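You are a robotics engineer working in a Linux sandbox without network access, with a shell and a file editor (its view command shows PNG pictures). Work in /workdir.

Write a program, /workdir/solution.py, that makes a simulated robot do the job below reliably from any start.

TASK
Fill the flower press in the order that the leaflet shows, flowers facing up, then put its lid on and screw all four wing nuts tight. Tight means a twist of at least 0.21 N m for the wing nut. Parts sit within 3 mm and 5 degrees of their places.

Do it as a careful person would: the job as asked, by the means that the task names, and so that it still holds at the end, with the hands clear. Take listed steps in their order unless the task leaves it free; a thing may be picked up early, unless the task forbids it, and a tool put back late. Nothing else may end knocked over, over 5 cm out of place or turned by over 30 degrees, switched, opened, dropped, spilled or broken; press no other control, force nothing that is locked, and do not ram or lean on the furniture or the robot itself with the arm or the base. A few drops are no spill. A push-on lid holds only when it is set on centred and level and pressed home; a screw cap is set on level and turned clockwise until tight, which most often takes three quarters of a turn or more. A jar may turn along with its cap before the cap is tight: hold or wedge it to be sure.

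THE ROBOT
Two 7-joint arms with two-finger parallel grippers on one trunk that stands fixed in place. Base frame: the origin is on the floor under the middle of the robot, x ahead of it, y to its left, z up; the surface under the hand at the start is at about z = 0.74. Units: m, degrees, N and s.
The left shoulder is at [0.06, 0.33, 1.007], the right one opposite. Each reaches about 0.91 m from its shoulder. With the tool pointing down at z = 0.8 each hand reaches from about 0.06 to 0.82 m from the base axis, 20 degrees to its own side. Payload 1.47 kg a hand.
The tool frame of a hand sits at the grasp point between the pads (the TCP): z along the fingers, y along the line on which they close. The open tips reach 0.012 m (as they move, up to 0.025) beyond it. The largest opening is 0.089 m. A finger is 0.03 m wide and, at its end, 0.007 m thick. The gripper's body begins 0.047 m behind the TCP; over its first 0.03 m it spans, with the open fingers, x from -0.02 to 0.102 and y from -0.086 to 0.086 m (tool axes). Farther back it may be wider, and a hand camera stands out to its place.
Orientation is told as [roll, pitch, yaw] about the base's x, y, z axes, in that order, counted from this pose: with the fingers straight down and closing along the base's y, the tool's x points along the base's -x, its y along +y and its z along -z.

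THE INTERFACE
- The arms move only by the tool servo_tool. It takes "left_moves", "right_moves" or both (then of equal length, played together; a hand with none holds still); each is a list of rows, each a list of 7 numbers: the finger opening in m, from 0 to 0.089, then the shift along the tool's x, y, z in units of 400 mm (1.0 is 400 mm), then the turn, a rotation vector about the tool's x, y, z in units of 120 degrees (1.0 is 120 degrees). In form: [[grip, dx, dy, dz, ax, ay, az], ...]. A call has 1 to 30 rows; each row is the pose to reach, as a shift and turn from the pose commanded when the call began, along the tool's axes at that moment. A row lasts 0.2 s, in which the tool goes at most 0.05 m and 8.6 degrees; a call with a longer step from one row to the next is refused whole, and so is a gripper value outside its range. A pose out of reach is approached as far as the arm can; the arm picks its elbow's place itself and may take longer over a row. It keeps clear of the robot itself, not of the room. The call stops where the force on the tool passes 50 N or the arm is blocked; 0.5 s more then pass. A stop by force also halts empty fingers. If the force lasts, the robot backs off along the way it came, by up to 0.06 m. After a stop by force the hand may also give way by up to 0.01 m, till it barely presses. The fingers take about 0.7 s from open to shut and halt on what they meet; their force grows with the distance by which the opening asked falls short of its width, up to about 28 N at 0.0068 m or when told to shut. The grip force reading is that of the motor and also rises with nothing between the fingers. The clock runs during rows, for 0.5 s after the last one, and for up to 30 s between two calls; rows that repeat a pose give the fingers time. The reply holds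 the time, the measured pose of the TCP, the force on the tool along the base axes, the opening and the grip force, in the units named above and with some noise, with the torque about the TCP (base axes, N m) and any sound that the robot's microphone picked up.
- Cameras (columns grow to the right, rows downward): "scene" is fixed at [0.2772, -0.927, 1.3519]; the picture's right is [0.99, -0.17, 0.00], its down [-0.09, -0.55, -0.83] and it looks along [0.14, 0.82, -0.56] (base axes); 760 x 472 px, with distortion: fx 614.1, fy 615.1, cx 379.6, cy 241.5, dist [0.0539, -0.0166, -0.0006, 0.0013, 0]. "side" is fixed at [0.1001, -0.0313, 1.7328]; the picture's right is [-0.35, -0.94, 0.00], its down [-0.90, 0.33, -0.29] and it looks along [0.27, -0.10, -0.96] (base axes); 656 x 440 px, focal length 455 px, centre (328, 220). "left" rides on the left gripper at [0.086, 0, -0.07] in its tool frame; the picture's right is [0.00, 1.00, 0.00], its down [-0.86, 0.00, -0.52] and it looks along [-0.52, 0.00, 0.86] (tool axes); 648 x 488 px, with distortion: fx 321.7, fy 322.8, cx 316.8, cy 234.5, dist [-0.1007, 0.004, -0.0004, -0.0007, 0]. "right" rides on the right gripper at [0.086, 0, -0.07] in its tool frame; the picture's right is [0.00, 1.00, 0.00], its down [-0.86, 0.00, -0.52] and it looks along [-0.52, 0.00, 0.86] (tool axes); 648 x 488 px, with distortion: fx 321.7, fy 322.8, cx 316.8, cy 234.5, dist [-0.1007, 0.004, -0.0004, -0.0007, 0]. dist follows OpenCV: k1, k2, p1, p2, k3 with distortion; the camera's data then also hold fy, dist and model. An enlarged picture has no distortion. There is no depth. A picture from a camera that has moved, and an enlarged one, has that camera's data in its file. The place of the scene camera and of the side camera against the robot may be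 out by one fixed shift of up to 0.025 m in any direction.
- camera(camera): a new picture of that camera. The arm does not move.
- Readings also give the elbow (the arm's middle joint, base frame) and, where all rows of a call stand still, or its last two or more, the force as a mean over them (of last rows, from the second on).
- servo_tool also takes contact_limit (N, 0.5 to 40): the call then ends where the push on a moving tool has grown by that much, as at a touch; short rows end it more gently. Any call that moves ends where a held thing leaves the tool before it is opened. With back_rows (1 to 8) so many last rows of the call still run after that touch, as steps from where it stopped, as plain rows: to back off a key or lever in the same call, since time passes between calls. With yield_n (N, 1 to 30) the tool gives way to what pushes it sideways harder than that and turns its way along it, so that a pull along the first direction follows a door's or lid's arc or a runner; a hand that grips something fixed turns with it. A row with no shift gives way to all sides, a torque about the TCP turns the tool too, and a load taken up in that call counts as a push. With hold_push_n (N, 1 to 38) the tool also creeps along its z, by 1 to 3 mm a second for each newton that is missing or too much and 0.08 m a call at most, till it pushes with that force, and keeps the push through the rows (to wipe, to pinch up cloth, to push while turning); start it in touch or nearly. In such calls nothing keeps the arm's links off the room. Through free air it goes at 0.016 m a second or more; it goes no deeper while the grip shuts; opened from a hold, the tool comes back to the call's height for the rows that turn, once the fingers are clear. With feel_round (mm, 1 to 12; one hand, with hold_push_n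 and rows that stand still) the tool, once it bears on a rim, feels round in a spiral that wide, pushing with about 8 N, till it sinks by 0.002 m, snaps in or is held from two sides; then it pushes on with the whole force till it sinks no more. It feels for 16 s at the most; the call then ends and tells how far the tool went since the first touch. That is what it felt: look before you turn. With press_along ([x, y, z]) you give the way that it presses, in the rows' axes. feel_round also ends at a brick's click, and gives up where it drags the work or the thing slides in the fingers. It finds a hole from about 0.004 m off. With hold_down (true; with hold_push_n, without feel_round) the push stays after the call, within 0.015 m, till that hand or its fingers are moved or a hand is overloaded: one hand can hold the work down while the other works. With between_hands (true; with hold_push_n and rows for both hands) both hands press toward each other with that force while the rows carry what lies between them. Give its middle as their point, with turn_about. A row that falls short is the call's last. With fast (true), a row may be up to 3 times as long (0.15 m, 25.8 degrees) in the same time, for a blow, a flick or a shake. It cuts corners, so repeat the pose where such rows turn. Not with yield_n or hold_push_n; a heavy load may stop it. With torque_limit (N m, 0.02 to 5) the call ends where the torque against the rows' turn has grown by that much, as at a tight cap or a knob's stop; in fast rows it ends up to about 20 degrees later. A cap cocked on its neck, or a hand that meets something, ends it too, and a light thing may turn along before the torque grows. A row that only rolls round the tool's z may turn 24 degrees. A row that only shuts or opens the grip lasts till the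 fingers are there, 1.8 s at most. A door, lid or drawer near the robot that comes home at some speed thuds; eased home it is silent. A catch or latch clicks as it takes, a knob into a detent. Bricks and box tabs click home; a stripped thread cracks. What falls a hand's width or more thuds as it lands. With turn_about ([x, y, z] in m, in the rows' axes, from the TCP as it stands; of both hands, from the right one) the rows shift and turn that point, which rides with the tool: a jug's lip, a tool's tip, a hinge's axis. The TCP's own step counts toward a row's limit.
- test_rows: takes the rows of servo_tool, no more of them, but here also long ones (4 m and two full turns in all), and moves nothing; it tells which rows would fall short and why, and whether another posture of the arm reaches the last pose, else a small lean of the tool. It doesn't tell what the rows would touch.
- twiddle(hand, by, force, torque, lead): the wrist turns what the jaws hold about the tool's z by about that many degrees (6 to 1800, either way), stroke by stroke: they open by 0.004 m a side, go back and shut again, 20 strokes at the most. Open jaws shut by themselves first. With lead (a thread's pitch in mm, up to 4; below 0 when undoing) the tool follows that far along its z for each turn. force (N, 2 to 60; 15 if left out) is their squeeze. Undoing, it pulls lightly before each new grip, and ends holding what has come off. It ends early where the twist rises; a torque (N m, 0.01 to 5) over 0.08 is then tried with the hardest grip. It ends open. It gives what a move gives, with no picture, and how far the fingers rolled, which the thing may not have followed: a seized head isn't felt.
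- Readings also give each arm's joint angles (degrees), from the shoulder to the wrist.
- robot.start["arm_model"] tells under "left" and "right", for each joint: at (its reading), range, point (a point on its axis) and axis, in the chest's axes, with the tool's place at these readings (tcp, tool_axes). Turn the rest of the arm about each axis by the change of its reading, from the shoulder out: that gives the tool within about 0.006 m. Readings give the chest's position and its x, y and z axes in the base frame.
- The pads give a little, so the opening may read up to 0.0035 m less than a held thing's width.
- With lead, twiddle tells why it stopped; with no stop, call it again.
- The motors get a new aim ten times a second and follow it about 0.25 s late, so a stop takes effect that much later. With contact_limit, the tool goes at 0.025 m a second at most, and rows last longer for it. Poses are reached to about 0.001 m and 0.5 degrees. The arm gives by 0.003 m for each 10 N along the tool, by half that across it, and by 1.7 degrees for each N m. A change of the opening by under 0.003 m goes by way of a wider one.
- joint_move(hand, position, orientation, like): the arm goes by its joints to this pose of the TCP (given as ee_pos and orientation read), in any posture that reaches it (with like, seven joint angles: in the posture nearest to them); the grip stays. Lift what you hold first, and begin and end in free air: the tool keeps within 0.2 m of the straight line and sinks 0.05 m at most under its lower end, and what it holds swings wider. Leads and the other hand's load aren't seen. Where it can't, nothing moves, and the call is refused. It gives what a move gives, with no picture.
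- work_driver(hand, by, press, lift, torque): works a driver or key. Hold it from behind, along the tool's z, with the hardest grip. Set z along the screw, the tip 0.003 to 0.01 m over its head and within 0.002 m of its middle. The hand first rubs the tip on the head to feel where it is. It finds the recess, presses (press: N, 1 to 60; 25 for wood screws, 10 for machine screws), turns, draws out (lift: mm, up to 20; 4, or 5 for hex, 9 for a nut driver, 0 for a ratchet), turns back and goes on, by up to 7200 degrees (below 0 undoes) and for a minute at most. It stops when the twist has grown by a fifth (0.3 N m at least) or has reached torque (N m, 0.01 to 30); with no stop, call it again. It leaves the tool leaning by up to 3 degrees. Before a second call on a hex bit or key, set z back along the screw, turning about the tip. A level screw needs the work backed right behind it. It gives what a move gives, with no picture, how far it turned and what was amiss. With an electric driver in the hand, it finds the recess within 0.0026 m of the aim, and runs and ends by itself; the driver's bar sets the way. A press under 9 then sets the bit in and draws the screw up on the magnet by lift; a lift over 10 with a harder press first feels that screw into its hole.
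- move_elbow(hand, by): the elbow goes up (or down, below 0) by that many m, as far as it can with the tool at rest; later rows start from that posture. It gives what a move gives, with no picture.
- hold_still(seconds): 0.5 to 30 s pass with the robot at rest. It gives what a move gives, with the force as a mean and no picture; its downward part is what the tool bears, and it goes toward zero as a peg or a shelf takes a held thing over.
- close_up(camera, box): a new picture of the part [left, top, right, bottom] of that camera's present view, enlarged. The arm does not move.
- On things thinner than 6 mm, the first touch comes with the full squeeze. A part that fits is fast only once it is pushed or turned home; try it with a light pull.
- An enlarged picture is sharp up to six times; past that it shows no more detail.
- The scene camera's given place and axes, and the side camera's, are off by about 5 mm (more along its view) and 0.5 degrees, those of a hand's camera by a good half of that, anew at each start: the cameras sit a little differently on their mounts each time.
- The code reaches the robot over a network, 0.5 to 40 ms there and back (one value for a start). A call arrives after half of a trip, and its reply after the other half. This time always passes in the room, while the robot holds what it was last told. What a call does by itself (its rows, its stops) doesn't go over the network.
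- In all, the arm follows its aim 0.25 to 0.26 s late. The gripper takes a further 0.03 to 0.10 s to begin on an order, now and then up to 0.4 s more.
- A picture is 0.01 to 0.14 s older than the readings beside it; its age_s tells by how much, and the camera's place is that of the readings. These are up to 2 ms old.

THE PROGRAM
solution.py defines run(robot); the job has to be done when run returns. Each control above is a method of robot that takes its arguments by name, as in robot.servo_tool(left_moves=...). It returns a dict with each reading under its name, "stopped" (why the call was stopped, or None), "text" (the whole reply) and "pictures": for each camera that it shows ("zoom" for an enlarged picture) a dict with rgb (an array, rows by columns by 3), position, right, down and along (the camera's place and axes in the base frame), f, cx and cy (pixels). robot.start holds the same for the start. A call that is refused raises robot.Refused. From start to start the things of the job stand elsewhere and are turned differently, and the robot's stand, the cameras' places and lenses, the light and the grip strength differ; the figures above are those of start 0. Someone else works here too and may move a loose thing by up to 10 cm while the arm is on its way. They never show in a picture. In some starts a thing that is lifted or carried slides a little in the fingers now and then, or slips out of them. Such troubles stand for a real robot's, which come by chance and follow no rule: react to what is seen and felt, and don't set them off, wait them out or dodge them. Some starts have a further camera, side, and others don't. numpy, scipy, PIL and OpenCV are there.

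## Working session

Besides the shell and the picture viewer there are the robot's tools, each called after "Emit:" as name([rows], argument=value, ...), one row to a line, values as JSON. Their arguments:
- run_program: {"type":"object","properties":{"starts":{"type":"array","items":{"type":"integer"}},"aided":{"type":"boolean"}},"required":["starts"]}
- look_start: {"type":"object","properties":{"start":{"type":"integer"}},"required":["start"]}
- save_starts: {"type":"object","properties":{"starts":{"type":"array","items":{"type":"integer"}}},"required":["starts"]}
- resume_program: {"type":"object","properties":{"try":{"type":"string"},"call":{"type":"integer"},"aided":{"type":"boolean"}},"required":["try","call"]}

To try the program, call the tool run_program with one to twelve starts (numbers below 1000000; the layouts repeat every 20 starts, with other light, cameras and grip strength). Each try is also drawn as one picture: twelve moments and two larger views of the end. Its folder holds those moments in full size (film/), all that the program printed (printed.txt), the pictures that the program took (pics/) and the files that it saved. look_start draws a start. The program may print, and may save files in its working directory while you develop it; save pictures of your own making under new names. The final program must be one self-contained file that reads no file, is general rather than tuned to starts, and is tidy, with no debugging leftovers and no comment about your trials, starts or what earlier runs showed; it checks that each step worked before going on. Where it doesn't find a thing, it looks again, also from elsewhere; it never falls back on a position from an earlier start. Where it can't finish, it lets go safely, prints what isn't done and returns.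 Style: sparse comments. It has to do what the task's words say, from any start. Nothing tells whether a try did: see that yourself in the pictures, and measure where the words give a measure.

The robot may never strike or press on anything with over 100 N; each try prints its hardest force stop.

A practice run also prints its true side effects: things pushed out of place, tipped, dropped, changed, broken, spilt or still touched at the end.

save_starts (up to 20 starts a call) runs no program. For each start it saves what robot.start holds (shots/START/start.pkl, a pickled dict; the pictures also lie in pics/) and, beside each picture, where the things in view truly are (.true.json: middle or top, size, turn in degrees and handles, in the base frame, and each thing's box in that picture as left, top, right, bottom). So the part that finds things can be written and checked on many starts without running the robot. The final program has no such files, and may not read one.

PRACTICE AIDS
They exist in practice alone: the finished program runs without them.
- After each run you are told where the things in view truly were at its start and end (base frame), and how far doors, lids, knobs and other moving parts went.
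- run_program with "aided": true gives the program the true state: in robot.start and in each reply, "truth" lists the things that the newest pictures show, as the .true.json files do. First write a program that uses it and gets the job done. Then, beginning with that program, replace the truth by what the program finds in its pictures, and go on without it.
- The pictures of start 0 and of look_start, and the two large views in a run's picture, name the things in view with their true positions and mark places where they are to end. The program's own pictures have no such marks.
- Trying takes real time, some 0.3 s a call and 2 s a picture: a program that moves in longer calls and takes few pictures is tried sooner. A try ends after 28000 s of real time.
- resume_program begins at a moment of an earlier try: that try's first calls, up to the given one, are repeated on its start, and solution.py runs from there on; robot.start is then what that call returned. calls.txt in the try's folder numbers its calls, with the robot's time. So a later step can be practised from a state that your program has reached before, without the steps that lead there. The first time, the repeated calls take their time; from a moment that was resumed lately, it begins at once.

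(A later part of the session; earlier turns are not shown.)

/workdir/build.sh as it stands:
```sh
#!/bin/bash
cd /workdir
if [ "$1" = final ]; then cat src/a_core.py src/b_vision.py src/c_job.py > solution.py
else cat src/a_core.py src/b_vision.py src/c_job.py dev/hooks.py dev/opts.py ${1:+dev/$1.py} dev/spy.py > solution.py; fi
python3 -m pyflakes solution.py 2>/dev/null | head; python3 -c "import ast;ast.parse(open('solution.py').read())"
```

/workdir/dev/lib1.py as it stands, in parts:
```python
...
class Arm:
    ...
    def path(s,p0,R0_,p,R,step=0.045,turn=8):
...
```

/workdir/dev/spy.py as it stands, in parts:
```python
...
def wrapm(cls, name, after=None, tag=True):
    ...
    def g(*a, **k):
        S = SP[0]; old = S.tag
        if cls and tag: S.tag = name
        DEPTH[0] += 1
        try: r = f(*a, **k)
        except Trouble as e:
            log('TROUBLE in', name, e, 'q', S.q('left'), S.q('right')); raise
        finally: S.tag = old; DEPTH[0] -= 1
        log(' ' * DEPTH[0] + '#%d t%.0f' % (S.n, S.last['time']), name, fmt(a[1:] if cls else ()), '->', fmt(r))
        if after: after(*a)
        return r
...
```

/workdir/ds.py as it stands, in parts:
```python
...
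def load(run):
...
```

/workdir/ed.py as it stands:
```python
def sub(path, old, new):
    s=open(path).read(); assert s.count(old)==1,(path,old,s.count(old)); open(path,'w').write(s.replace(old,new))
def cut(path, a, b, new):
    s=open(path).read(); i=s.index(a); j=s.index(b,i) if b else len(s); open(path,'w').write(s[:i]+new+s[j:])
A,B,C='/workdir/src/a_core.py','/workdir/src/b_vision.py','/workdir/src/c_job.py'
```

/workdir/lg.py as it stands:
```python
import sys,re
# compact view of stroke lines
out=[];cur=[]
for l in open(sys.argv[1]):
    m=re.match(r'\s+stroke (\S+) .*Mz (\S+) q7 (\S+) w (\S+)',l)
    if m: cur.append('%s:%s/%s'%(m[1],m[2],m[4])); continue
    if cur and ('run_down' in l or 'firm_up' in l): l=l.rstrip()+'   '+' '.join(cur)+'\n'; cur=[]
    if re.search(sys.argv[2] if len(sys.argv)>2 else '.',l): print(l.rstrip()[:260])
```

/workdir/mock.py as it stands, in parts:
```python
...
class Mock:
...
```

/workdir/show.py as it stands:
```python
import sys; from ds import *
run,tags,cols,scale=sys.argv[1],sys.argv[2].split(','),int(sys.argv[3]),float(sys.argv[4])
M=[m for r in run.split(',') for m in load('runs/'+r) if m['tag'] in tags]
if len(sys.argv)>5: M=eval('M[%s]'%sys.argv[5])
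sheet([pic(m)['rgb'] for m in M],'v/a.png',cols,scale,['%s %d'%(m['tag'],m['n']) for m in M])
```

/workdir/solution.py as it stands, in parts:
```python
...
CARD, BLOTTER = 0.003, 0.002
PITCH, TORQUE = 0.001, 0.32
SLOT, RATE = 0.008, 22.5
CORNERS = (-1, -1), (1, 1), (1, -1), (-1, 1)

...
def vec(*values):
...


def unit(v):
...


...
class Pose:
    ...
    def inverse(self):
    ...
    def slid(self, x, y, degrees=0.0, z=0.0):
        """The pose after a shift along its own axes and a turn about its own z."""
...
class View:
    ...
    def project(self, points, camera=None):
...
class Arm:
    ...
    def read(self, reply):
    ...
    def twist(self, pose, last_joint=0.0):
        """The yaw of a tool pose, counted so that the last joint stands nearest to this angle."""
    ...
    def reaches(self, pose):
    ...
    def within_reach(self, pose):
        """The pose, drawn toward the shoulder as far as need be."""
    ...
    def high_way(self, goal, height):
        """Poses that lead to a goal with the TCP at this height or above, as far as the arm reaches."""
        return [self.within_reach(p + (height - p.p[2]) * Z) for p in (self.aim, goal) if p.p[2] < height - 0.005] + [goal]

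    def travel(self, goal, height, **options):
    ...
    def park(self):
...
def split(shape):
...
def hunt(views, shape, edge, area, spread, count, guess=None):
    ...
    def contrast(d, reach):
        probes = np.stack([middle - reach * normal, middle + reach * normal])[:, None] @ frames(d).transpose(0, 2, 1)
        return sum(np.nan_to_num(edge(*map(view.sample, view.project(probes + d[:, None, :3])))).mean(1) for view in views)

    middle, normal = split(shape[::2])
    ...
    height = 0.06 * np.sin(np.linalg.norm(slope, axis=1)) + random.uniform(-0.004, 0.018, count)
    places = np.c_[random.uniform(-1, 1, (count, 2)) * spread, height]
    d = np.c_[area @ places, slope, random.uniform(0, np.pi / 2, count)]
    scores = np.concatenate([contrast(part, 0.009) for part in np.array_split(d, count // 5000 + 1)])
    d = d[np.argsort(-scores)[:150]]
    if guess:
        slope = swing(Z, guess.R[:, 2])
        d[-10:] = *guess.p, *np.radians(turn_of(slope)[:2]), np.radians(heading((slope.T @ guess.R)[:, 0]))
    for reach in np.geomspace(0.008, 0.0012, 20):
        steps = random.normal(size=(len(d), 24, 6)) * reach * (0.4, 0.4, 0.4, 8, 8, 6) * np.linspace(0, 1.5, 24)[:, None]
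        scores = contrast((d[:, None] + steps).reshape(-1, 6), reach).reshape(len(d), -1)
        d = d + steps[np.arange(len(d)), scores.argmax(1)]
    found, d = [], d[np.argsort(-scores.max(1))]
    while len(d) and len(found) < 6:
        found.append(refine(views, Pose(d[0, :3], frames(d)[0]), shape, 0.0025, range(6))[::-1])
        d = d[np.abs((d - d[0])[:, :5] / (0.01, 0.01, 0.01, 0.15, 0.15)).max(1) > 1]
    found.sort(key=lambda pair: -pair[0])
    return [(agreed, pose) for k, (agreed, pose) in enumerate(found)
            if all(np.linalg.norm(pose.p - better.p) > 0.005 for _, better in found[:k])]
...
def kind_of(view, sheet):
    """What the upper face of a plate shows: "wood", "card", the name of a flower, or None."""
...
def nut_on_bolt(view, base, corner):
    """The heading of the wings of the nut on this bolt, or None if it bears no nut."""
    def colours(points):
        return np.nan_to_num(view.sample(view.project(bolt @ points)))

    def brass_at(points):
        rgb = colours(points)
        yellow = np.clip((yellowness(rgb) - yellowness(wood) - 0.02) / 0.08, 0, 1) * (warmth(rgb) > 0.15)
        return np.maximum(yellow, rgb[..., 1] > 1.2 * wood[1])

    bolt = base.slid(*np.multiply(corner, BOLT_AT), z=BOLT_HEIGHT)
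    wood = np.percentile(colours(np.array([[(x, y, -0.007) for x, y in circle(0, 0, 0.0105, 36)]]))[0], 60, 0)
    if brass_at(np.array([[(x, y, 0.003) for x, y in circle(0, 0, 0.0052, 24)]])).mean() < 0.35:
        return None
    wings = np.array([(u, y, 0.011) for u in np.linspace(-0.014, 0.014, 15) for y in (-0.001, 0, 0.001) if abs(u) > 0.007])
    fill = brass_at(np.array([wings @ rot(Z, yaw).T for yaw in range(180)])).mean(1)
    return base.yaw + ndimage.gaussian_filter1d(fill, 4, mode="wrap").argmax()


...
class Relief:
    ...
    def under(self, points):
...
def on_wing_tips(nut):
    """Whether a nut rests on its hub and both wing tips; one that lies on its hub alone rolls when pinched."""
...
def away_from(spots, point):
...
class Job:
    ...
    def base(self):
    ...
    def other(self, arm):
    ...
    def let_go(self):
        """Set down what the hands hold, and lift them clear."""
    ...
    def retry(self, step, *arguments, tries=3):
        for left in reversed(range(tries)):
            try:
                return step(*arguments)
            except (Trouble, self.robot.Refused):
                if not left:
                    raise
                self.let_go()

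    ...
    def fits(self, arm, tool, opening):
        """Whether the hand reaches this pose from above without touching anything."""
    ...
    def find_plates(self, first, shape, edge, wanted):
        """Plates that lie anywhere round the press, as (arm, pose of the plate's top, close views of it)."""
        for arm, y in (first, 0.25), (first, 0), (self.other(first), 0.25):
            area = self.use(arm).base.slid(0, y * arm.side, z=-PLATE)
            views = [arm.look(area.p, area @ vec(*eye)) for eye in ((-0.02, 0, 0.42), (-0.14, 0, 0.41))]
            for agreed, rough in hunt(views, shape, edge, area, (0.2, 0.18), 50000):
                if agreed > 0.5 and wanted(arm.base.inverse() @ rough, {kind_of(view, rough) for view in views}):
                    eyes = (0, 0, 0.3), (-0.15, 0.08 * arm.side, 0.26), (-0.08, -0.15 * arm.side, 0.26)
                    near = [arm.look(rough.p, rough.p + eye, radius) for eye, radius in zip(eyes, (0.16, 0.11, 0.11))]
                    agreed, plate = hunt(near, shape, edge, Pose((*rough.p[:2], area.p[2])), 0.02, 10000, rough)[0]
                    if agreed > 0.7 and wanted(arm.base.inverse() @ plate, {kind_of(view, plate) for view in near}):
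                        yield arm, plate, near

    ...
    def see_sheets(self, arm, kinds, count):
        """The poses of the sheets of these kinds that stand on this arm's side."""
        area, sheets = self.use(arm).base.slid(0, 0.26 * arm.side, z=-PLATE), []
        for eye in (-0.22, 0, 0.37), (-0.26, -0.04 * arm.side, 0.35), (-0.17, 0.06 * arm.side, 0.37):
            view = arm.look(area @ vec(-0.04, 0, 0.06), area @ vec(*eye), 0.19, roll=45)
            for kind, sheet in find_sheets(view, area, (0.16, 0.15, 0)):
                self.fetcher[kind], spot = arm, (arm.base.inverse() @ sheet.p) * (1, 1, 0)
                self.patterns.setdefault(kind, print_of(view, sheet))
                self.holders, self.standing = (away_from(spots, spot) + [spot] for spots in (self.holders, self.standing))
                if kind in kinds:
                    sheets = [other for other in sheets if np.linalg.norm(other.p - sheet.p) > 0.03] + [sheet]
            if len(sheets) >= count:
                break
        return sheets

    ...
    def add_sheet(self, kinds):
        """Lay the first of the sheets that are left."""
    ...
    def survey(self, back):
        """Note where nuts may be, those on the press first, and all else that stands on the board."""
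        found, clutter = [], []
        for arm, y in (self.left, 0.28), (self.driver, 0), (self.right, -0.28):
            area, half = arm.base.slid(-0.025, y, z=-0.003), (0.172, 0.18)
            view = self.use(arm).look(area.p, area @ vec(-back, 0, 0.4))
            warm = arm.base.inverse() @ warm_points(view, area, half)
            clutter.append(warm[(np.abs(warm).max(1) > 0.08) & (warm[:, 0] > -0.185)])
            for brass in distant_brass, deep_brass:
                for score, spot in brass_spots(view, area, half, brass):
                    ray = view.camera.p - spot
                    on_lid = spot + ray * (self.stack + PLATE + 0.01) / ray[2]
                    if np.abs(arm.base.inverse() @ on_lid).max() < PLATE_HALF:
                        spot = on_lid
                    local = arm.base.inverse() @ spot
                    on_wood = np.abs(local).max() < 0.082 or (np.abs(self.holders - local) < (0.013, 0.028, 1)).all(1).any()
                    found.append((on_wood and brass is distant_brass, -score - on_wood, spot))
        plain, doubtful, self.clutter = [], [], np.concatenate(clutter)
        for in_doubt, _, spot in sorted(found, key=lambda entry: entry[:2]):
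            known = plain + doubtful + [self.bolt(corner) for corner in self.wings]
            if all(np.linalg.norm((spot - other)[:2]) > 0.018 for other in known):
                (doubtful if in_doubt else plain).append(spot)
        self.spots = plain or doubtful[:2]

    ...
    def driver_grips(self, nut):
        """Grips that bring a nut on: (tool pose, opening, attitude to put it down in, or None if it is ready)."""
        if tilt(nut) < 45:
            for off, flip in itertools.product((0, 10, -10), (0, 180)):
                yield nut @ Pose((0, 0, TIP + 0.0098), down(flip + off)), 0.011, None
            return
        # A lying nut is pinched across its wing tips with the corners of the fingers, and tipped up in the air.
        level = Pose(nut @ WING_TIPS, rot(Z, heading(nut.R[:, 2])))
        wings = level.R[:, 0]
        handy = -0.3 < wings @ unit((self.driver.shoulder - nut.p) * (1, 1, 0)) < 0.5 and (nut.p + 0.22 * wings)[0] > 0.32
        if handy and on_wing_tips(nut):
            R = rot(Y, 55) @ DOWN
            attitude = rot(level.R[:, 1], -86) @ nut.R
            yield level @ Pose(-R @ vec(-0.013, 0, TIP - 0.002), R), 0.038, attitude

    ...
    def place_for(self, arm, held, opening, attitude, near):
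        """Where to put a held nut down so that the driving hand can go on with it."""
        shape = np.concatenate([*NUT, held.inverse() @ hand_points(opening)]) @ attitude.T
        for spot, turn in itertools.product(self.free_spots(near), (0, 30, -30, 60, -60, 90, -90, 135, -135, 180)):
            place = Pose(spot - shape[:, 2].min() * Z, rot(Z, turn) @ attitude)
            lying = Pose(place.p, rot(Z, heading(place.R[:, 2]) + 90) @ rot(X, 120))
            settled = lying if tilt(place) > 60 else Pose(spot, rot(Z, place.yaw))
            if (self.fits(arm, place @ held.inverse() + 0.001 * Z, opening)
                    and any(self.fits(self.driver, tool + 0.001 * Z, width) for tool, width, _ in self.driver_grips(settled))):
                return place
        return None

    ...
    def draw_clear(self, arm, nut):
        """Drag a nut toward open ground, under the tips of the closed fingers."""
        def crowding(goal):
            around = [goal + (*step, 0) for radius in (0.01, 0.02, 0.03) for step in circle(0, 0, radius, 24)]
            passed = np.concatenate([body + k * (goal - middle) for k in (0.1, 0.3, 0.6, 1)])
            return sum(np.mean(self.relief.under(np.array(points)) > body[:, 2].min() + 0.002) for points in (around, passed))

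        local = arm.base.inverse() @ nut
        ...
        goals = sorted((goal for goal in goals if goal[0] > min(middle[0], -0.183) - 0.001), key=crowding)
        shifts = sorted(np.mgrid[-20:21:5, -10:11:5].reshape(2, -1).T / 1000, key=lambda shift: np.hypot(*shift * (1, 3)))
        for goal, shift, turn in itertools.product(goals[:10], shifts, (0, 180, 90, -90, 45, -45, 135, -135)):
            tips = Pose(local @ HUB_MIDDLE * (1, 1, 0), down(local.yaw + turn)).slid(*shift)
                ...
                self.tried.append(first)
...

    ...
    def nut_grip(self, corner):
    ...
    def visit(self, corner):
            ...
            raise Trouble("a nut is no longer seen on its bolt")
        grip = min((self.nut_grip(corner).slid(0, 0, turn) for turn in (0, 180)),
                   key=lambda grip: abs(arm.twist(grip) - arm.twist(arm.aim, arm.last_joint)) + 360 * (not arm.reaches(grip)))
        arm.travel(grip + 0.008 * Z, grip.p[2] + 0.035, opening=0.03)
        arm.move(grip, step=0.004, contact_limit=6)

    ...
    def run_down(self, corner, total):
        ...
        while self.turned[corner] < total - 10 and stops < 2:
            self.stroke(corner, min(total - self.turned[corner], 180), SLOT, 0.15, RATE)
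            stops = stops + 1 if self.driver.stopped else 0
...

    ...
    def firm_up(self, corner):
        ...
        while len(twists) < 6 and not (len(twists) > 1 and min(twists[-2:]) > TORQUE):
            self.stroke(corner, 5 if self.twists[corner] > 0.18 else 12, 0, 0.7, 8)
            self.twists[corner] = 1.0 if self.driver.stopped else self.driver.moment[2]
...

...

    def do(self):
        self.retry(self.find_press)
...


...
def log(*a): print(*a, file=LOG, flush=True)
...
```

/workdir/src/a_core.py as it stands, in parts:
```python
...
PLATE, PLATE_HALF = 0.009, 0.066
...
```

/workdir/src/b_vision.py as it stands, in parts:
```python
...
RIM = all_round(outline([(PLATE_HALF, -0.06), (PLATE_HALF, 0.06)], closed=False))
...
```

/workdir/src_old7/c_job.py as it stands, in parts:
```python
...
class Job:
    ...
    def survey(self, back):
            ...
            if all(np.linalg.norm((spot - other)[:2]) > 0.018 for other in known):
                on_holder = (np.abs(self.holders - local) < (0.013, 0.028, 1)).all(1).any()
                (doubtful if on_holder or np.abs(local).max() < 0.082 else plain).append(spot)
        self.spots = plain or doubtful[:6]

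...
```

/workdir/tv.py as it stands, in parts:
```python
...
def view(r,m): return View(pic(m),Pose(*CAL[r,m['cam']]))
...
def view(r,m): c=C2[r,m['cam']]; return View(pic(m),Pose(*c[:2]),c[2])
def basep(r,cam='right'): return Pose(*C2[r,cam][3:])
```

```bash
cd /workdir && grep -n -B6 -A26 'TROUBLE in carry_sheet' runs/035_start229/log.txt | cut -c1-220; echo; grep -n -B12 -A22 'TROUBLE in pick_nut' runs/035_start241/log.txt | cut -c1-220
```

```text
20- #59 t126 see_sheets (left (card pansy card fern card marigold) 3) -> (P(383.1,241.1,807.3|0.4,-90.0,0.4) P(459.1,242.1,807.3|0.1,-90.0,0.1) P(310.3,241.4,807.3|1.2,-90.0,1.2))
21-#59 t126 take_stock ((card pansy card fern card marigold)) -> None
22-  #61 t127 see_sheets (left (card) 3) -> (P(383.6,240.9,807.3|0.4,-90.0,0.4) P(459.5,241.9,807.3|-0.1,-90.0,-0.1) P(310.7,241.3,807.3|1.2,-90.0,1.2))
23-     fly left t130 [ -44   12   13  121   60  106 -138] err 1.2
24-  #66 t138 pluck_sheet (left P(459.5,241.9,807.3|-0.1,-90.0,-0.1)) -> P(7.2,0.0,72.4|-89.8,6.4,6.4)
25-  #67 t142 stopped in row 11 (left hand): the force on the tool changed 
26:TROUBLE in carry_sheet the left arm did not get through: stopped in row 11 (left hand): the force on the tool changed by as much as was asked; the commanded pose now lies on the row's line, as far along as the tool go
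27-TROUBLE in place_sheet the left arm did not get through: stopped in row 11 (left hand): the force on the tool changed by as much as was asked; the commanded pose now lies on the row's line, as far along as the tool go
28-  #68 t143 stopped in row 3 (left hand): the force on the tool changed  
29- #71 t147 let_go () -> None
30-  #77 t156 see_sheets (left (card) 3) -> (P(384.0,240.9,807.3|0.3,-90.0,0.3) P(312.3,246.2,807.3|1.6,-90.0,1.6))
31-     fly left t181 [-27 -18  -1 119   0  79 -58] err 1.1
32-     settle 2 [ 0.   0.3 -0. ] [  23   44   41  109  -62  100 -103] F [0.4 0.  0.4]
33-   #97 t198 scoop_sheet (P(23.5,245.7,15.9|-7.4,5.4,69.9) T8) -> (left P(-20.0,0.0,72.2|-69.3,-69.3,-69.3))
34-  #97 t198 retrieve_sheet (T8) -> (left P(-20.0,0.0,72.2|-69.3,-69.3,-69.3))
35-   #101 t212 see_in_hand (left P(-20.0,0.0,72.2|-90.0,-0.0,-0.0)) -> P(-21.4,-0.0,70.1|-90.0,0.2,0.2)
36-   #109 t223 lay_sheet (left P(-21.4,-0.0,70.1|-90.0,0.2,0.2)) -> True
37-  #109 t223 put_in (left P(-20.0,0.0,72.2|-69.3,-69.3,-69.3) T8) -> left
38-     fly left t227 [-26 -18  -1 119   0  79 -58] err 1.9
39-   #113 t230 overhead (right) -> view
40-  #113 t230 see_top (right False) -> None
41- #113 t230 place_sheet (3 False) -> None
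42-#113 t230 add_sheet ((card pansy card fern card marigold)) -> None
43-  #115 t233 see_sheets (right (pansy) 1) -> (P(464.0,-258.0,808.5|0.2,-90.0,0.2))
44-     fly right t235 [ -31    6    1  119   54  100 -134] err 1.3
45-  #120 t243 pluck_sheet (right P(464.0,-258.0,808.5|0.2,-90.0,0.2)) -> P(16.9,-0.0,68.0|88.8,17.3,-17.3)
46-  #122 t248 carry_sheet (right P(16.9,-0.0,68.0|88.8,17.3,-17.3)) -> None
47-   #125 t253 see_in_hand (right P(16.9,0.0,68.0|88.8,17.3,-17.3)) -> P(16.6,0.0,66.9|88.8,17.3,-17.3)
48-   #133 t265 lay_sheet (right P(16.6,0.0,66.9|88.8,17.3,-17.3)) -> True
49-  #133 t265 put_in (right P(16.9,-0.0,68.0|88.8,17.3,-17.3) (P(0.0,0.0,0.0|0.0,0.0,0.0))) -> right
50-     fly right t269 [-26 -18  -1 119   0  79 -57] err 1.5
51-   #137 t273 overhead (left) -> view
52-  #137 t273 see_top (left False) -> None

142- #346 t715 run_down ((-1 -1) 1440) -> None
143-#346 t715 add_nut ((-1 -1)) -> None
144-   #348 t718 overhead (right) -> view
145-  #348 t718 see_bolts () -> None
146-     fly right t724 [-26 -18  -1 119   0  79 -57] err 1.1
147-    #357 t734 fit_nut () -> (P(758.6,92.3,748.5|-1.0,2.6,4.7) 0.8099)
148-    #357 t734 fit_nut () -> (P(758.6,92.4,747.4|-0.4,2.9,4.2) 0.5501)
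149-   #357 t734 see_nut (left [0.7596 0.0918 0.7535]) -> P(759.0,92.4,747.5|0.0,0.0,4.7)
150-   TRUTH 
151-   #357 t734 nut_plan (P(759.0,92.4,747.5|0.0,0.0,4.7) left) -> (left P(753.4,94.3,781.8|-6.8,166.6,-7.4) 0.011 P(560.8,35.1,748.6|0.0,0.0,4.7))
152-     fly left t744 [-27 -18  -1 119   0  79 -58] err 1.1
153-     settle 3 [0.6 0.1 0.9] [   7   57   18   68  -22   44 -145] F [0.2 1.  0.1]
154:TROUBLE in pick_nut the left hand does not hold what it should q [   7   57   18   68  -22   44 -145] [-26 -18  -1 119   0  79 -57]
155-TROUBLE in take_nut the left hand does not hold what it should q [   7   57   18   68  -22   44 -145] [-26 -18  -1 119   0  79 -57]
156-TROUBLE in seat_nut the left hand does not hold what it should q [   7   57   18   68  -22   44 -145] [-26 -18  -1 119   0  79 -57]
157- #370 t759 let_go () -> None
158-     fly left t771 [-27 -18  -1 119   0  79 -58] err 1.2
159-   #376 t776 overhead (right) -> view
160-  #376 t776 see_bolts () -> None
161-     fly right t782 [-25 -18  -2 119  -1  79 -57] err 0.6
162-     fly left t789 [-24 -18  -3 119  -1  79 -57] err 1.4
163-   #390 t798 survey (0.1) -> None
164-   spots [[727, 176], [541, 308], [731, -150]]
165-     fly right t800 [-27 -18  -1 119   0  79 -58] err 0.5
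166-    #396 t806 fit_nut () -> (P(724.9,176.3,748.5|-1.6,-0.3,157.0) 0.7843)
167-    #396 t806 fit_nut () -> (P(724.8,176.3,747.4|0.6,-0.7,157.0) 0.5742)
168-   #396 t806 see_nut (left [0.7269 0.1755 0.7535]) -> P(724.7,176.3,747.5|0.0,0.0,157.0)
169-   TRUTH 
170-   #396 t806 nut_plan (P(724.7,176.3,747.5|0.0,0.0,157.0) left) -> (left P(724.7,176.3,782.5|176.4,-35.8,0.0) 0.011 P(560.8,35.4,748.6|0.0,0.0,157.0))
171-     fly left t816 [-27 -18  -1 119   0  79 -58] err 0.9
172-     settle 1 [ 0.4 -0.  -0. ] [  5  56  14  64 -13  62  -4] F [-0.3  0.2  0.1]
173-   #408 t830 pick_nut (left P(724.7,176.3,782.5|176.4,-35.8,0.0) 0.011 P(724.7,176.3,747.5|0.0,0.0,157.0)) -> P(-1.0,-0.0,35.2|-0.0,-179.9,0.0)
174-    #408 t830 headroom (left P(-1.0,-0.0,35.2|-0.0,-179.9,0.0) P(561.8,34.9,791.8|-176.4,35.8,0.2)) -> 0.8027
175-  #410 t836 stopped in row 13 (left hand): the force on the tool changed 
176-   #412 t838 put_nut (left P(-1.0,-0.0,35.2|-0.0,-179.9,0.0) P(560.8,35.4,748.6|0.0,0.0,157.0) 0.011) -> None
```

```bash
cd /workdir && for d in runs/035_*; do echo -n "${d:14}: "; python3 lg.py $d/log.txt firm_up | tail -4 | sed -E 's/.*-> (True|False) +//; s#/[0-9.]+##g' | tr '\n' '|'; echo; done; grep -il crack runs/035_*/log.txt; grep -h -o -i 'sound[^]]*' runs/035_*/log.txt | sort | uniq -c | head
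./build.sh final; awk 'length>120{print FILENAME": "FNR": "length}' solution.py; python3 -m pyflakes --version; python3 - <<'E'
import ast,re,collections
s=open('/workdir/solution.py').read(); t=ast.parse(s)
names=collections.Counter(re.findall(r'\w+',s))
for n in ast.walk(t):
    if isinstance(n,(ast.FunctionDef,ast.ClassDef)) and names[n.name]<2 and not n.name.startswith('__'): print('unused def',n.name)
    if isinstance(n,ast.Name) and isinstance(n.ctx,ast.Store) and names[n.id]<2: print('unused',n.id,n.lineno)
    if isinstance(n,ast.Attribute) and isinstance(n.ctx,ast.Store):
        if not any(isinstance(m,ast.Attribute) and m.attr==n.attr and isinstance(m.ctx,ast.Load) for m in ast.walk(t)): print('unused attr',n.attr)
    if isinstance(n,ast.FunctionDef):
        loads={m.id for m in ast.walk(n) if isinstance(m,ast.Name) and isinstance(m.ctx,ast.Load)}
        for a in n.args.args:
            if a.arg not in loads and a.arg!='self': print('unused arg',n.name,a.arg)
        for m in ast.walk(n):
            if isinstance(m,ast.Name) and isinstance(m.ctx,ast.Store) and m.id not in loads and m.id!='_': print('unused local',n.name,m.id)
print(sum(1 for l in s.split('\n') if l.strip().startswith(('#','"""'))),'comment lines of',s.count('\n'))
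E
python3 show.py 035_start243 overhead 5 0.4 :10
```

```text
220: 4:0.34 5:0.44|4:0.39 4:0.46|4:0.46 4:0.5|4:0.42 4:0.45|
222: 4:0.45 5:0.53|4:0.46 5:0.61|4:0.42 5:0.61|4:0.5 4:0.46|
224: 4:0.34 5:0.43|4:0.52 4:0.56|4:0.48 5:0.55|4:0.39 5:0.49|
225: 4:0.44 5:0.53|4:0.43 4:0.48|4:0.43 4:0.49|4:0.43 5:0.49|
226: 4:0.44 5:0.51|4:0.53 4:0.53|4:0.5 5:0.49|4:0.44 5:0.45|
229: 4:0.45 5:0.46|4:0.55 5:0.61|4:0.47 5:0.52|4:0.41 5:0.57|
230: 4:0.47 5:0.55|4:0.34 4:0.43|4:0.47 5:0.52|4:0.42 5:0.42|
231: 4:0.46 4:0.49|4:0.41 5:0.43|4:0.38 5:0.51|4:0.44 5:0.46|
241: 4:0.44 4:0.46|4:0.49 5:0.49|4:0.46 5:0.46|4:0.41 4:0.42|
243: 4:0.46 5:0.52|4:0.52 4:0.55|4:0.48 5:0.53|4:0.4 5:0.43|
247: 4:0.39 4:0.4|4:0.4 5:0.44|4:0.45 5:0.39|4:0.47 4:0.5|
248: 4:0.4 4:0.45|4:0.43 5:0.49|5:0.41 5:0.46|4:0.45 4:0.61|
solution.py: 268: 123
solution.py: 487: 123
solution.py: 501: 121
solution.py: 762: 123
solution.py: 1024: 122
solution.py: 1400: 124
solution.py: 1446: 122
solution.py: 1482: 127
solution.py: 1509: 126
solution.py: 1515: 122
solution.py: 1562: 123
solution.py: 1636: 126
unused def run
105 comment lines of 1715
python3.13: No module named pyflakes
```

View /workdir/v/a.png

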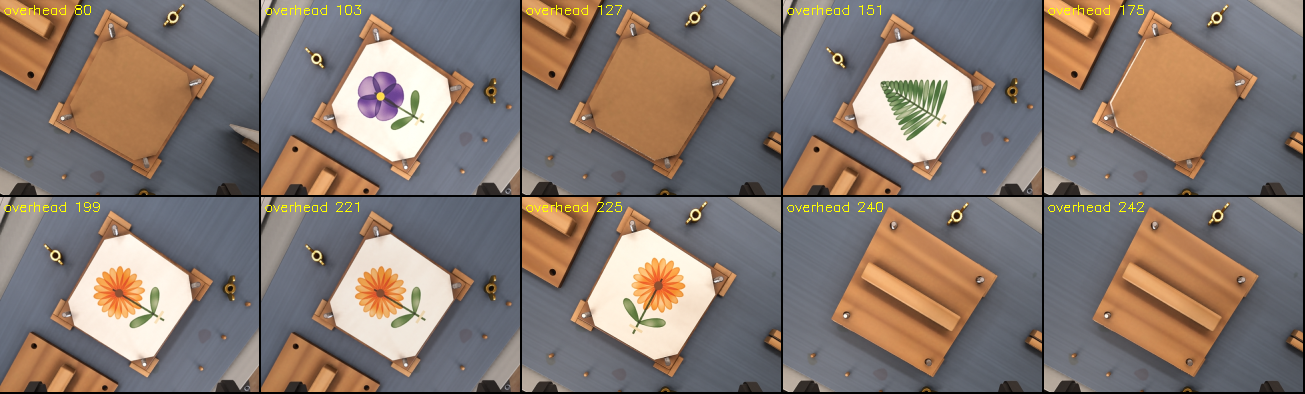

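```bash
cd /workdir && cp -r src src_old13 && python3 - <<'E'
from ed import *
sub(A,'''PITCH, TORQUE = 0.001, 0.32
SLOT, RATE = 0.008, 22.5
''','''PITCH = 0.001
TORQUE = 0.21 + 0.11  # tight, with a margin for the wrist's sensor
''')
sub(A,'''        return [self.within_reach(p + (height - p.p[2]) * Z) for p in (self.aim, goal) if p.p[2] < height - 0.005] + [goal]
''','''        low = [pose for pose in (self.aim, goal) if pose.p[2] < height - 0.005]
        return [self.within_reach(pose + (height - pose.p[2]) * Z) for pose in low] + [goal]
''')
sub(B,'''        return sum(np.nan_to_num(edge(*map(view.sample, view.project(probes + d[:, None, :3])))).mean(1) for view in views)
''','''        probes += d[:, None, :3]
        return sum(np.nan_to_num(edge(*map(view.sample, view.project(probes)))).mean(1) for view in views)
''')
sub(B,'''    for reach in np.geomspace(0.008, 0.0012, 20):
        steps = random.normal(size=(len(d), 24, 6)) * reach * (0.4, 0.4, 0.4, 8, 8, 6) * np.linspace(0, 1.5, 24)[:, None]
''','''    strides = np.outer(np.linspace(0, 1.5, 24), (0.4, 0.4, 0.4, 8, 8, 6))
    for reach in np.geomspace(0.008, 0.0012, 20):
        steps = random.normal(size=(len(d), 24, 6)) * reach * strides
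''')
sub(B,'''    wings = np.array([(u, y, 0.011) for u in np.linspace(-0.014, 0.014, 15) for y in (-0.001, 0, 0.001) if abs(u) > 0.007])
''','''    wings = vec(*[(u, y, 11) for u in range(-14, 15, 2) for y in (-1, 0, 1) if abs(u) > 7]) / 1000
''')
sub(C,'''                    if agreed > 0.7 and wanted(arm.base.inverse() @ plate, {kind_of(view, plate) for view in near}):''','''                    if agreed > 0.7 and wanted(arm.base.inverse() @ plate, {kind_of(view, plate) for view in near}):''')
sub(C,'''                self.holders, self.standing = (away_from(spots, spot) + [spot] for spots in (self.holders, self.standing))
''','''                self.holders = away_from(self.holders, spot) + [spot]
                self.standing = away_from(self.standing, spot) + [spot]
''')
sub(C,'''                    on_wood = np.abs(local).max() < 0.082 or (np.abs(self.holders - local) < (0.013, 0.028, 1)).all(1).any()
''','''                    on_holder = (np.abs(self.holders - local) < (0.013, 0.028, 1)).all(1).any()
                    on_wood = np.abs(local).max() < 0.082 or on_holder
''')
sub(C,'''        handy = -0.3 < wings @ unit((self.driver.shoulder - nut.p) * (1, 1, 0)) < 0.5 and (nut.p + 0.22 * wings)[0] > 0.32
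        if handy and on_wing_tips(nut):
''','''        inward = wings @ unit((self.driver.shoulder - nut.p) * (1, 1, 0))
        if on_wing_tips(nut) and -0.3 < inward < 0.5 and (nut.p + 0.22 * wings)[0] > 0.32:
''')
sub(C,'''            if (self.fits(arm, place @ held.inverse() + 0.001 * Z, opening)
                    and any(self.fits(self.driver, tool + 0.001 * Z, width) for tool, width, _ in self.driver_grips(settled))):
                return place
''','''            onward = (self.fits(self.driver, tool + 0.001 * Z, width) for tool, width, _ in self.driver_grips(settled))
            if self.fits(arm, place @ held.inverse() + 0.001 * Z, opening) and any(onward):
                return place
''')
sub(C,'''            return sum(np.mean(self.relief.under(np.array(points)) > body[:, 2].min() + 0.002) for points in (around, passed))
''','''            ground = body[:, 2].min() + 0.002
            return sum(np.mean(self.relief.under(points) > ground) for points in (np.array(around), passed))
''')
sub(C,'''        shifts = sorted(np.mgrid[-20:21:5, -10:11:5].reshape(2, -1).T / 1000, key=lambda shift: np.hypot(*shift * (1, 3)))
''','''        shifts = sorted(np.mgrid[-20:21:5, -10:11:5].reshape(2, -1).T / 1000, key=lambda xy: np.hypot(*xy * (1, 3)))
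''')
sub(C,'''        grip = min((self.nut_grip(corner).slid(0, 0, turn) for turn in (0, 180)),
                   key=lambda grip: abs(arm.twist(grip) - arm.twist(arm.aim, arm.last_joint)) + 360 * (not arm.reaches(grip)))
''','''        yaw = arm.twist(arm.aim, arm.last_joint)
        grip = min((self.nut_grip(corner).slid(0, 0, turn) for turn in (0, 180)),
                   key=lambda grip: (not arm.reaches(grip), abs(arm.twist(grip) - yaw)))
''')
sub(C,'''180), SLOT, 0.15, RATE)''','''180), opening=0.008, torque=0.15, rate=22.5)''')
sub(C,'''else 12, 0, 0.7, 8)''','''else 12, opening=0, torque=0.7, rate=8)''')
sub(C,'''            except (Trouble, self.robot.Refused):
                if not left:''','''            except (Trouble, ValueError, self.robot.Refused):
                if not left:''')
cut(C,'    def do(self):',None,'''    def fill(self):
        self.retry(self.find_press)
        for arm in self.driver, self.other(self.driver):
            self.retry(self.gauge, arm)
        order = self.retry(self.read_order)
        self.retry(self.take_stock, order)
        for k in range(len(order)):
            self.add_sheet(order[k:])

    def close(self):
        self.retry(self.add_lid, tries=6)

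    def add_nuts(self):
        for corner in CORNERS:
            self.retry(self.add_nut, corner, tries=2)


def run(robot):
    job = Job(robot)
    steps = {"filling the press": job.fill, "putting the lid on": job.close,
             "screwing the wing nuts on": job.add_nuts, "tightening them": job.tighten}
    for k, step in enumerate(steps.values()):
        try:
            step()
        except Exception as trouble:
            print(f"Not done: {', '.join(list(steps)[k:])} ({trouble})")
            job.let_go()
            break
    for arm in job.arms:
        with contextlib.suppress(Trouble, robot.Refused):
            arm.park()
''')
E
./build.sh final; awk 'length>120{print FNR": "length": "$0}' solution.py; cat dev/fake.py | head -70; sed -n 1,200p mock.py | head -120
```

```text
1568: 123:         """Bring a nut upright into the driving hand, by way of a free spot if need be; its pose in the hand and before."""
TT=M.start['truth']; _C=vec(*things(TT,'base')[0]['centre']); _C[2]=0.757
find_base=lambda v,*a: (1,Pose(_C))
print_of=lambda v,s: np.zeros(3)
calibrate=lambda v,b,d: (Pose(),Pose(_C))
read_leaflet=lambda v,b: ('pansy','fern','marigold')
_GONE=[]
find_sheets=lambda v,a,s: [(t['name'].split()[0].replace('corrugated','card'),Pose(t['centre'],STANDING.R)) for t in TT if t['tilt']>80 and 'nut' not in t['name'] and abs(t['centre'][1]-a.p[1])<.2 and all(np.linalg.norm(t['centre']-g)>.02 for g in _GONE)]
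_pl=Job.pluck_sheet
def _pluck(s,arm,sheet): _GONE.append(sheet.p); return _pl(s,arm,sheet)
Job.pluck_sheet=_pluck
locate=lambda v,g,*a: (g,1.0)
_kind=[None]; kind_of=lambda v,s:_kind[0] or 'wood'
refine=lambda v,p,*a:(p,1.0)
_l=things(TT,'lid')[0]; _rg=np.random.default_rng(int(_C[0]*1000)); _LO=[0]
def hunt(v,shape,edge,area,spread,count,guess=None):
    if shape is RIM: return [(1.0,Pose((*_l['centre'][:2],.757),rot(Z,_l['yaw']+90)))]
    if guess: return [(1.0,guess)]
    a=_rg.uniform(0,360); t=_rg.choice([0,12,12]); y=.27 if edge is card_edge else -.2
    return [(1.0,Pose(_C+(.05,y,-.007+t*.001),rot(rot(Z,a)@X,t)@rot(Z,_rg.uniform(0,90))))]
clutter_round=lambda *a: np.zeros((0,3))
_ps=Job.add_sheet
def _place(s,kinds): _kind[0]=kinds[0]; _ps(s,kinds); _kind[0]=None
Job.add_sheet=_place
along_bar=lambda v,p:p
_lio=Job.lid_is_on; _lc=[0]
def _lid_on(s): _lio(s); _lc[0]+=1; return _lc[0]>1
Job.lid_is_on=_lid_on
def _nut(t):
    R=rot(Z,t['yaw'])
    if t['tilt']>45: R=min((R@rot(Z,f)@rot(X,t['tilt']) for f in (0,180)),key=lambda R:R[0,2])
    return Pose(vec(*t['centre'])-R@NUT_MIDDLE,R)
_N=[_nut(t) for t in things(TT,'nut')]
def _disc(p,r): g=np.mgrid[-r:r+1,-r:r+1].reshape(2,-1).T; g=g[np.hypot(*g.T)<=r]; return p+np.c_[g,0*g[:,0]]/1000
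def _box(p,a,b): g=np.mgrid[-a:a+1:2,-b:b+1:2].reshape(2,-1).T; return p+np.c_[g,0*g[:,0]]/1000
_H=[_box(_C+(x,y,0),10,25) for x,y in [(-.12,.325),(-.045,.325),(.03,.325),(.0345,-.175),(-.0405,-.315),(-.1155,-.19)]]+[_box(_C,67,67)]
_flip=[0]
def brass_spots(v,plane,*a): return [(0.9,n@NUT_MIDDLE) for n in _N]
def warm_points(*a): return np.concatenate([_disc(n@NUT_MIDDLE,12) for n in _N]+_H)
colour_balance=lambda *a:1.0
follow_slide=lambda v,t,h,s:(h,1.0)
scan=lambda v,p,*a:[(1,p)]
def fit_nut(v,spot,b): n=min(_N,key=lambda n:np.linalg.norm(n.p-spot)); _L[0]=n; return n,0.9
_L=[0]
_pn=Job.put_nut
def _put(s,arm,held,place,o):
    _N.remove(_L[0]); _N.append(Pose(place.p*(1,1,0)+(0,0,.748),rot(Z,place.yaw)) if tilt(place)<45 else Pose(place.p*(1,1,0)+(0,0,.7573),rot(Z,heading(place.R[:,2])+90)@rot(X,119))); return _pn(s,arm,held,place,o)
Job.put_nut=_put
Arm.check_grip=lambda *a:None
_sn=Job.start_nut
_ON=[]
nut_on_bolt=lambda v,b,c: 33.0 if any(np.linalg.norm((b@vec(c[0]*.053,c[1]*.053,.031))-p)<.01 for p in _ON) else None
def _start(s,*a): _sn(s,*a); _N.remove(_L[0]); _ON.append(a[1]); return True
Job.start_nut=_start
# clearance of the carry
_cs=Job.carry_sheet
def _carry(s,arm,held):
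    rec=[]; pl=Arm.play
    def play(a,steps,**k): rec.extend(steps); return pl(a,steps,**k)
    Arm.play=play
    try: r=_cs(s,arm,held)
    finally: Arm.play=pl
    if not rec: return r
    rest=[vec(*t['centre']) for t in TT if t['tilt']>80 and 'nut' not in t['name'] and all(np.linalg.norm(t['centre']-h)>.02 for h in _GONE)]
    def dist(P): return min([np.linalg.norm(np.maximum(np.abs(P-c)-(0.0015,.06,.06),0),axis=1).min() for c in rest]+[1])
    hp=hand_points(0.003)
    log('   CARRY hand-sheet %.0f sheet-sheet %.0f hand z %.0f sheet z %s stretch %.3f'%(1000*min(dist(p@hp) for p,_ in rec),1000*min(dist(p@held@SHEET[:,0]) for p,_ in rec),1000*min((p@hp)[:,2].min()-.748 for p,_ in rec),[int(1000*((p@held@SHEET[:,0])[:,2].min()-.748)) for p,_ in rec[::3]],max(arm.stretch(p) for p,_ in rec)))
    return r
Job.carry_sheet=_carry
import pickle,sys,json,glob,numpy as np,os,runpy
from scipy.spatial.transform import Rotation as Rot
D=np.diag([-1.,1,-1])
class Refused(Exception): pass
class Mock:
    Refused=Refused
    def __init__(s,k):
        s.start=pickle.load(open(f'/workdir/shots/{k}/start.pkl','rb')); s.t=0
        th={}
        for f in glob.glob(f'/workdir/shots/{k}/pics/*.true.json'):
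            for t in json.load(open(f))['things']: th[(t['name'],tuple(t['centre']))]=t
        s.start['truth']=list(th.values()); s.st={}
        for n in ('left','right'): s.st[n]=[np.array(s.start[n+'_ee_pos']),D.copy(),0.089,s.start[n+'_joint angles'][-1]]
    def reply(s,pics=None):
        r=dict(s.start); r['time']=s.t; r['pictures']=pics or {}; r['text']=''
        for n,(p,R,w,q7) in s.st.items():
            r[n+'_ee_pos']=p; r[n+'_orientation']=Rot.from_matrix(R@D).as_euler('xyz',degrees=True); r[n+'_width']=max(w,0.0028); r[n+'_joint angles']=[0]*6+[q7]
        return r
    def servo_tool(s,**kw):
        for n in s.st:
            rows=kw.get(n+'_moves')
            if rows:
                assert 1<=len(rows)<=30; p0,R0,_,q7=s.st[n]; p,R=p0,R0; sg=1 if n=='left' else -1
                az=lambda p,R: np.degrees(np.arctan2(*(p-0.247*R[:,2]-[0.06,0.33*sg,0])[1::-1]))
                for r in rows:
                    assert 0<=r[0]<=0.089
                    p1=p0+R0@np.array(r[1:4])*0.4; R1=R0@Rot.from_rotvec(np.radians(r[4:])*120).as_matrix()
                    rv=np.degrees(Rot.from_matrix(R.T@R1).as_rotvec())
                    assert np.linalg.norm(p1-p)<0.0501 and (np.linalg.norm(rv)<8.6 or (np.linalg.norm(rv[:2])<0.01 and abs(rv[2])<24)),(p1-p,rv)
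                    q7-=sg*(rv[2]+az(p1,R1)-az(p,R)); p,R=p1,R1; s.t+=0.2
                s.st[n]=[p,R,r[0],q7]
        s.t+=0.5; r=s.reply()
        if kw.get('contact_limit')==3 : r['stopped']='touch'
        r['right_moment']=[0,0,0.4]
        return r
    def camera(s,camera):
        p=dict(s.start['pictures'][camera]); P,R=s.st[camera][:2]; p['position']=P+R@[.086,0,-.07]; p['right'],p['down'],p['along']=R[:,1],R@[-.856,0,-.517],R@[-.517,0,.856]
        return dict(stopped=None,text='',truth=s.start['truth'],pictures={camera:p})
    def close_up(s,camera,box):
        assert 0<=box[0]<box[2]<=648 and 0<=box[1]<box[3]<=488,box
        return dict(stopped=None,text='',truth=s.start['truth'],pictures={'zoom':s.start['pictures'][camera]})
    def joint_move(s,hand,position,orientation,like):
        s.st[hand][:2]=np.array(position),Rot.from_euler('xyz',orientation,degrees=True).as_matrix()@D; s.st[hand][3]=like[-1]; s.t+=3; return s.reply()
    def hold_still(s,seconds): s.t+=seconds; return s.reply()
if __name__=='__main__':
    os.makedirs('/tmp/mock',exist_ok=True); os.chdir('/tmp/mock')
    for k in sys.argv[1:]:
        G={}; exec(compile(open('/workdir/solution.py').read(),'/workdir/solution.py','exec'),G); M=Mock(int(k)); G['M']=M
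        exec(open('/workdir/dev/fake.py').read(),G); G['run'](M)
```

```bash
cd /workdir && python3 - <<'E'
from ed import *
sub(C,'"""Bring a nut upright into the driving hand, by way of a free spot if need be; its pose in the hand and before."""','"""Bring a nut upright into the driving hand, by way of a free spot if need be; its pose there and before."""')
sub('dev/spy.py','''        except Trouble as e:
            log('TROUBLE in', name, e,''','''        except Exception as e:
            if not isinstance(e, Trouble): log('EXC', traceback.format_exc()[-600:])
            log('TROUBLE in', name, e,''')
E
./build.sh && bash mockall.sh | cut -c1-80 | paste - - ; cat > /tmp/fail.py <<'E'
import os,sys; sys.path.insert(0,'/workdir')
from mock import *
os.chdir('/tmp/mock')
for bad in ("read_leaflet=lambda *a:None","nut_on_bolt=lambda *a:1/0","find_base=lambda *a:(0,None)"):
    G={}; exec(compile(open('/workdir/solution.py').read(),'s','exec'),G); M=Mock(3); G['M']=M
    exec(open('/workdir/dev/fake.py').read(),G); exec(bad,G); G['run'](M)
E
python3 /tmp/fail.py
cat > /tmp/th.py <<'E'
import sys; sys.path.insert(0,'/workdir')
from tv import *
import importlib
r='/workdir/runs/035_start243'; M=[m for m in load(r) if m['tag']=='find_lid'][:2]
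V=[view(r,m) for m in M]; area=basep(r,'left').slid(0,.25,z=-PLATE)
for d in ('src_old13','src'):
    G={}; exec(open(f'/workdir/{d}/a_core.py').read()+open(f'/workdir/{d}/b_vision.py').read(),G)
    G['Pose']=Pose
    print([(round(a,2),np.round(p.p*1000,1)) for a,p in G['hunt'](V,RIM,brown_edge,area,(.2,.18),50000)][:2])
E
python3 mkcal.py '035_*' >/dev/null; python3 /tmp/th.py; ./build.sh final; wc solution.py
```

```text
== 0  puts 0 trouble 0 END t896 real 1 calls 468	== 1  puts 3 trouble 0 END t1004 real 2 calls 529
== 2  puts 0 trouble 0 END t888 real 2 calls 466	== 3  puts 2 trouble 0 END t927 real 2 calls 500
== 4  puts 1 trouble 0 END t929 real 2 calls 488	== 5  puts 0 trouble 0 END t923 real 2 calls 472
== 6  puts 0 trouble 0 END t897 real 1 calls 469	== 7  puts 2 trouble 0 END t933 real 2 calls 498
== 8  puts 2 trouble 0 END t945 real 1 calls 500	== 9  puts 2 trouble 0 END t949 real 1 calls 499
== 10  puts 0 trouble 0 END t884 real 1 calls 464	== 11  puts 0 trouble 0 END t874 real 1 calls 463
== 12  puts 1 trouble 0 END t920 real 2 calls 485	== 13  puts 1 trouble 0 END t923 real 2 calls 486
== 14  puts 2 trouble 0 END t921 real 2 calls 495	== 15  puts 1 trouble 0 END t921 real 2 calls 487
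== 16  puts 2 trouble 0 END t936 real 1 calls 498	== 17  puts 1 trouble 0 END t930 real 1 calls 484
== 18  puts 0 trouble 0 END t897 real 2 calls 468	== 19  puts 0 trouble 0 END t885 real 1 calls 467
Not done: filling the press, putting the lid on, screwing the wing nuts on, tightening them (the leaflet could not be read)
Not done: screwing the wing nuts on, tightening them (division by zero)
Not done: filling the press, putting the lid on, screwing the wing nuts on, tightening them (the press was not found)
[(np.float64(0.94), array([601.9, -66. , 754.3]))]
[(np.float64(0.94), array([601.9, -66. , 754.3]))]
 1729 10618 85855 solution.py
```

```bash
cd /workdir && cp solution.py final_036.py && md5sum solution.py; rm -rf runs/035_*/film; df -h . | tail -1
```

```text
f019171e00a174b4527670ce9994df12  solution.py
/dev/vda        252G  2.3G   79G   3% /
```

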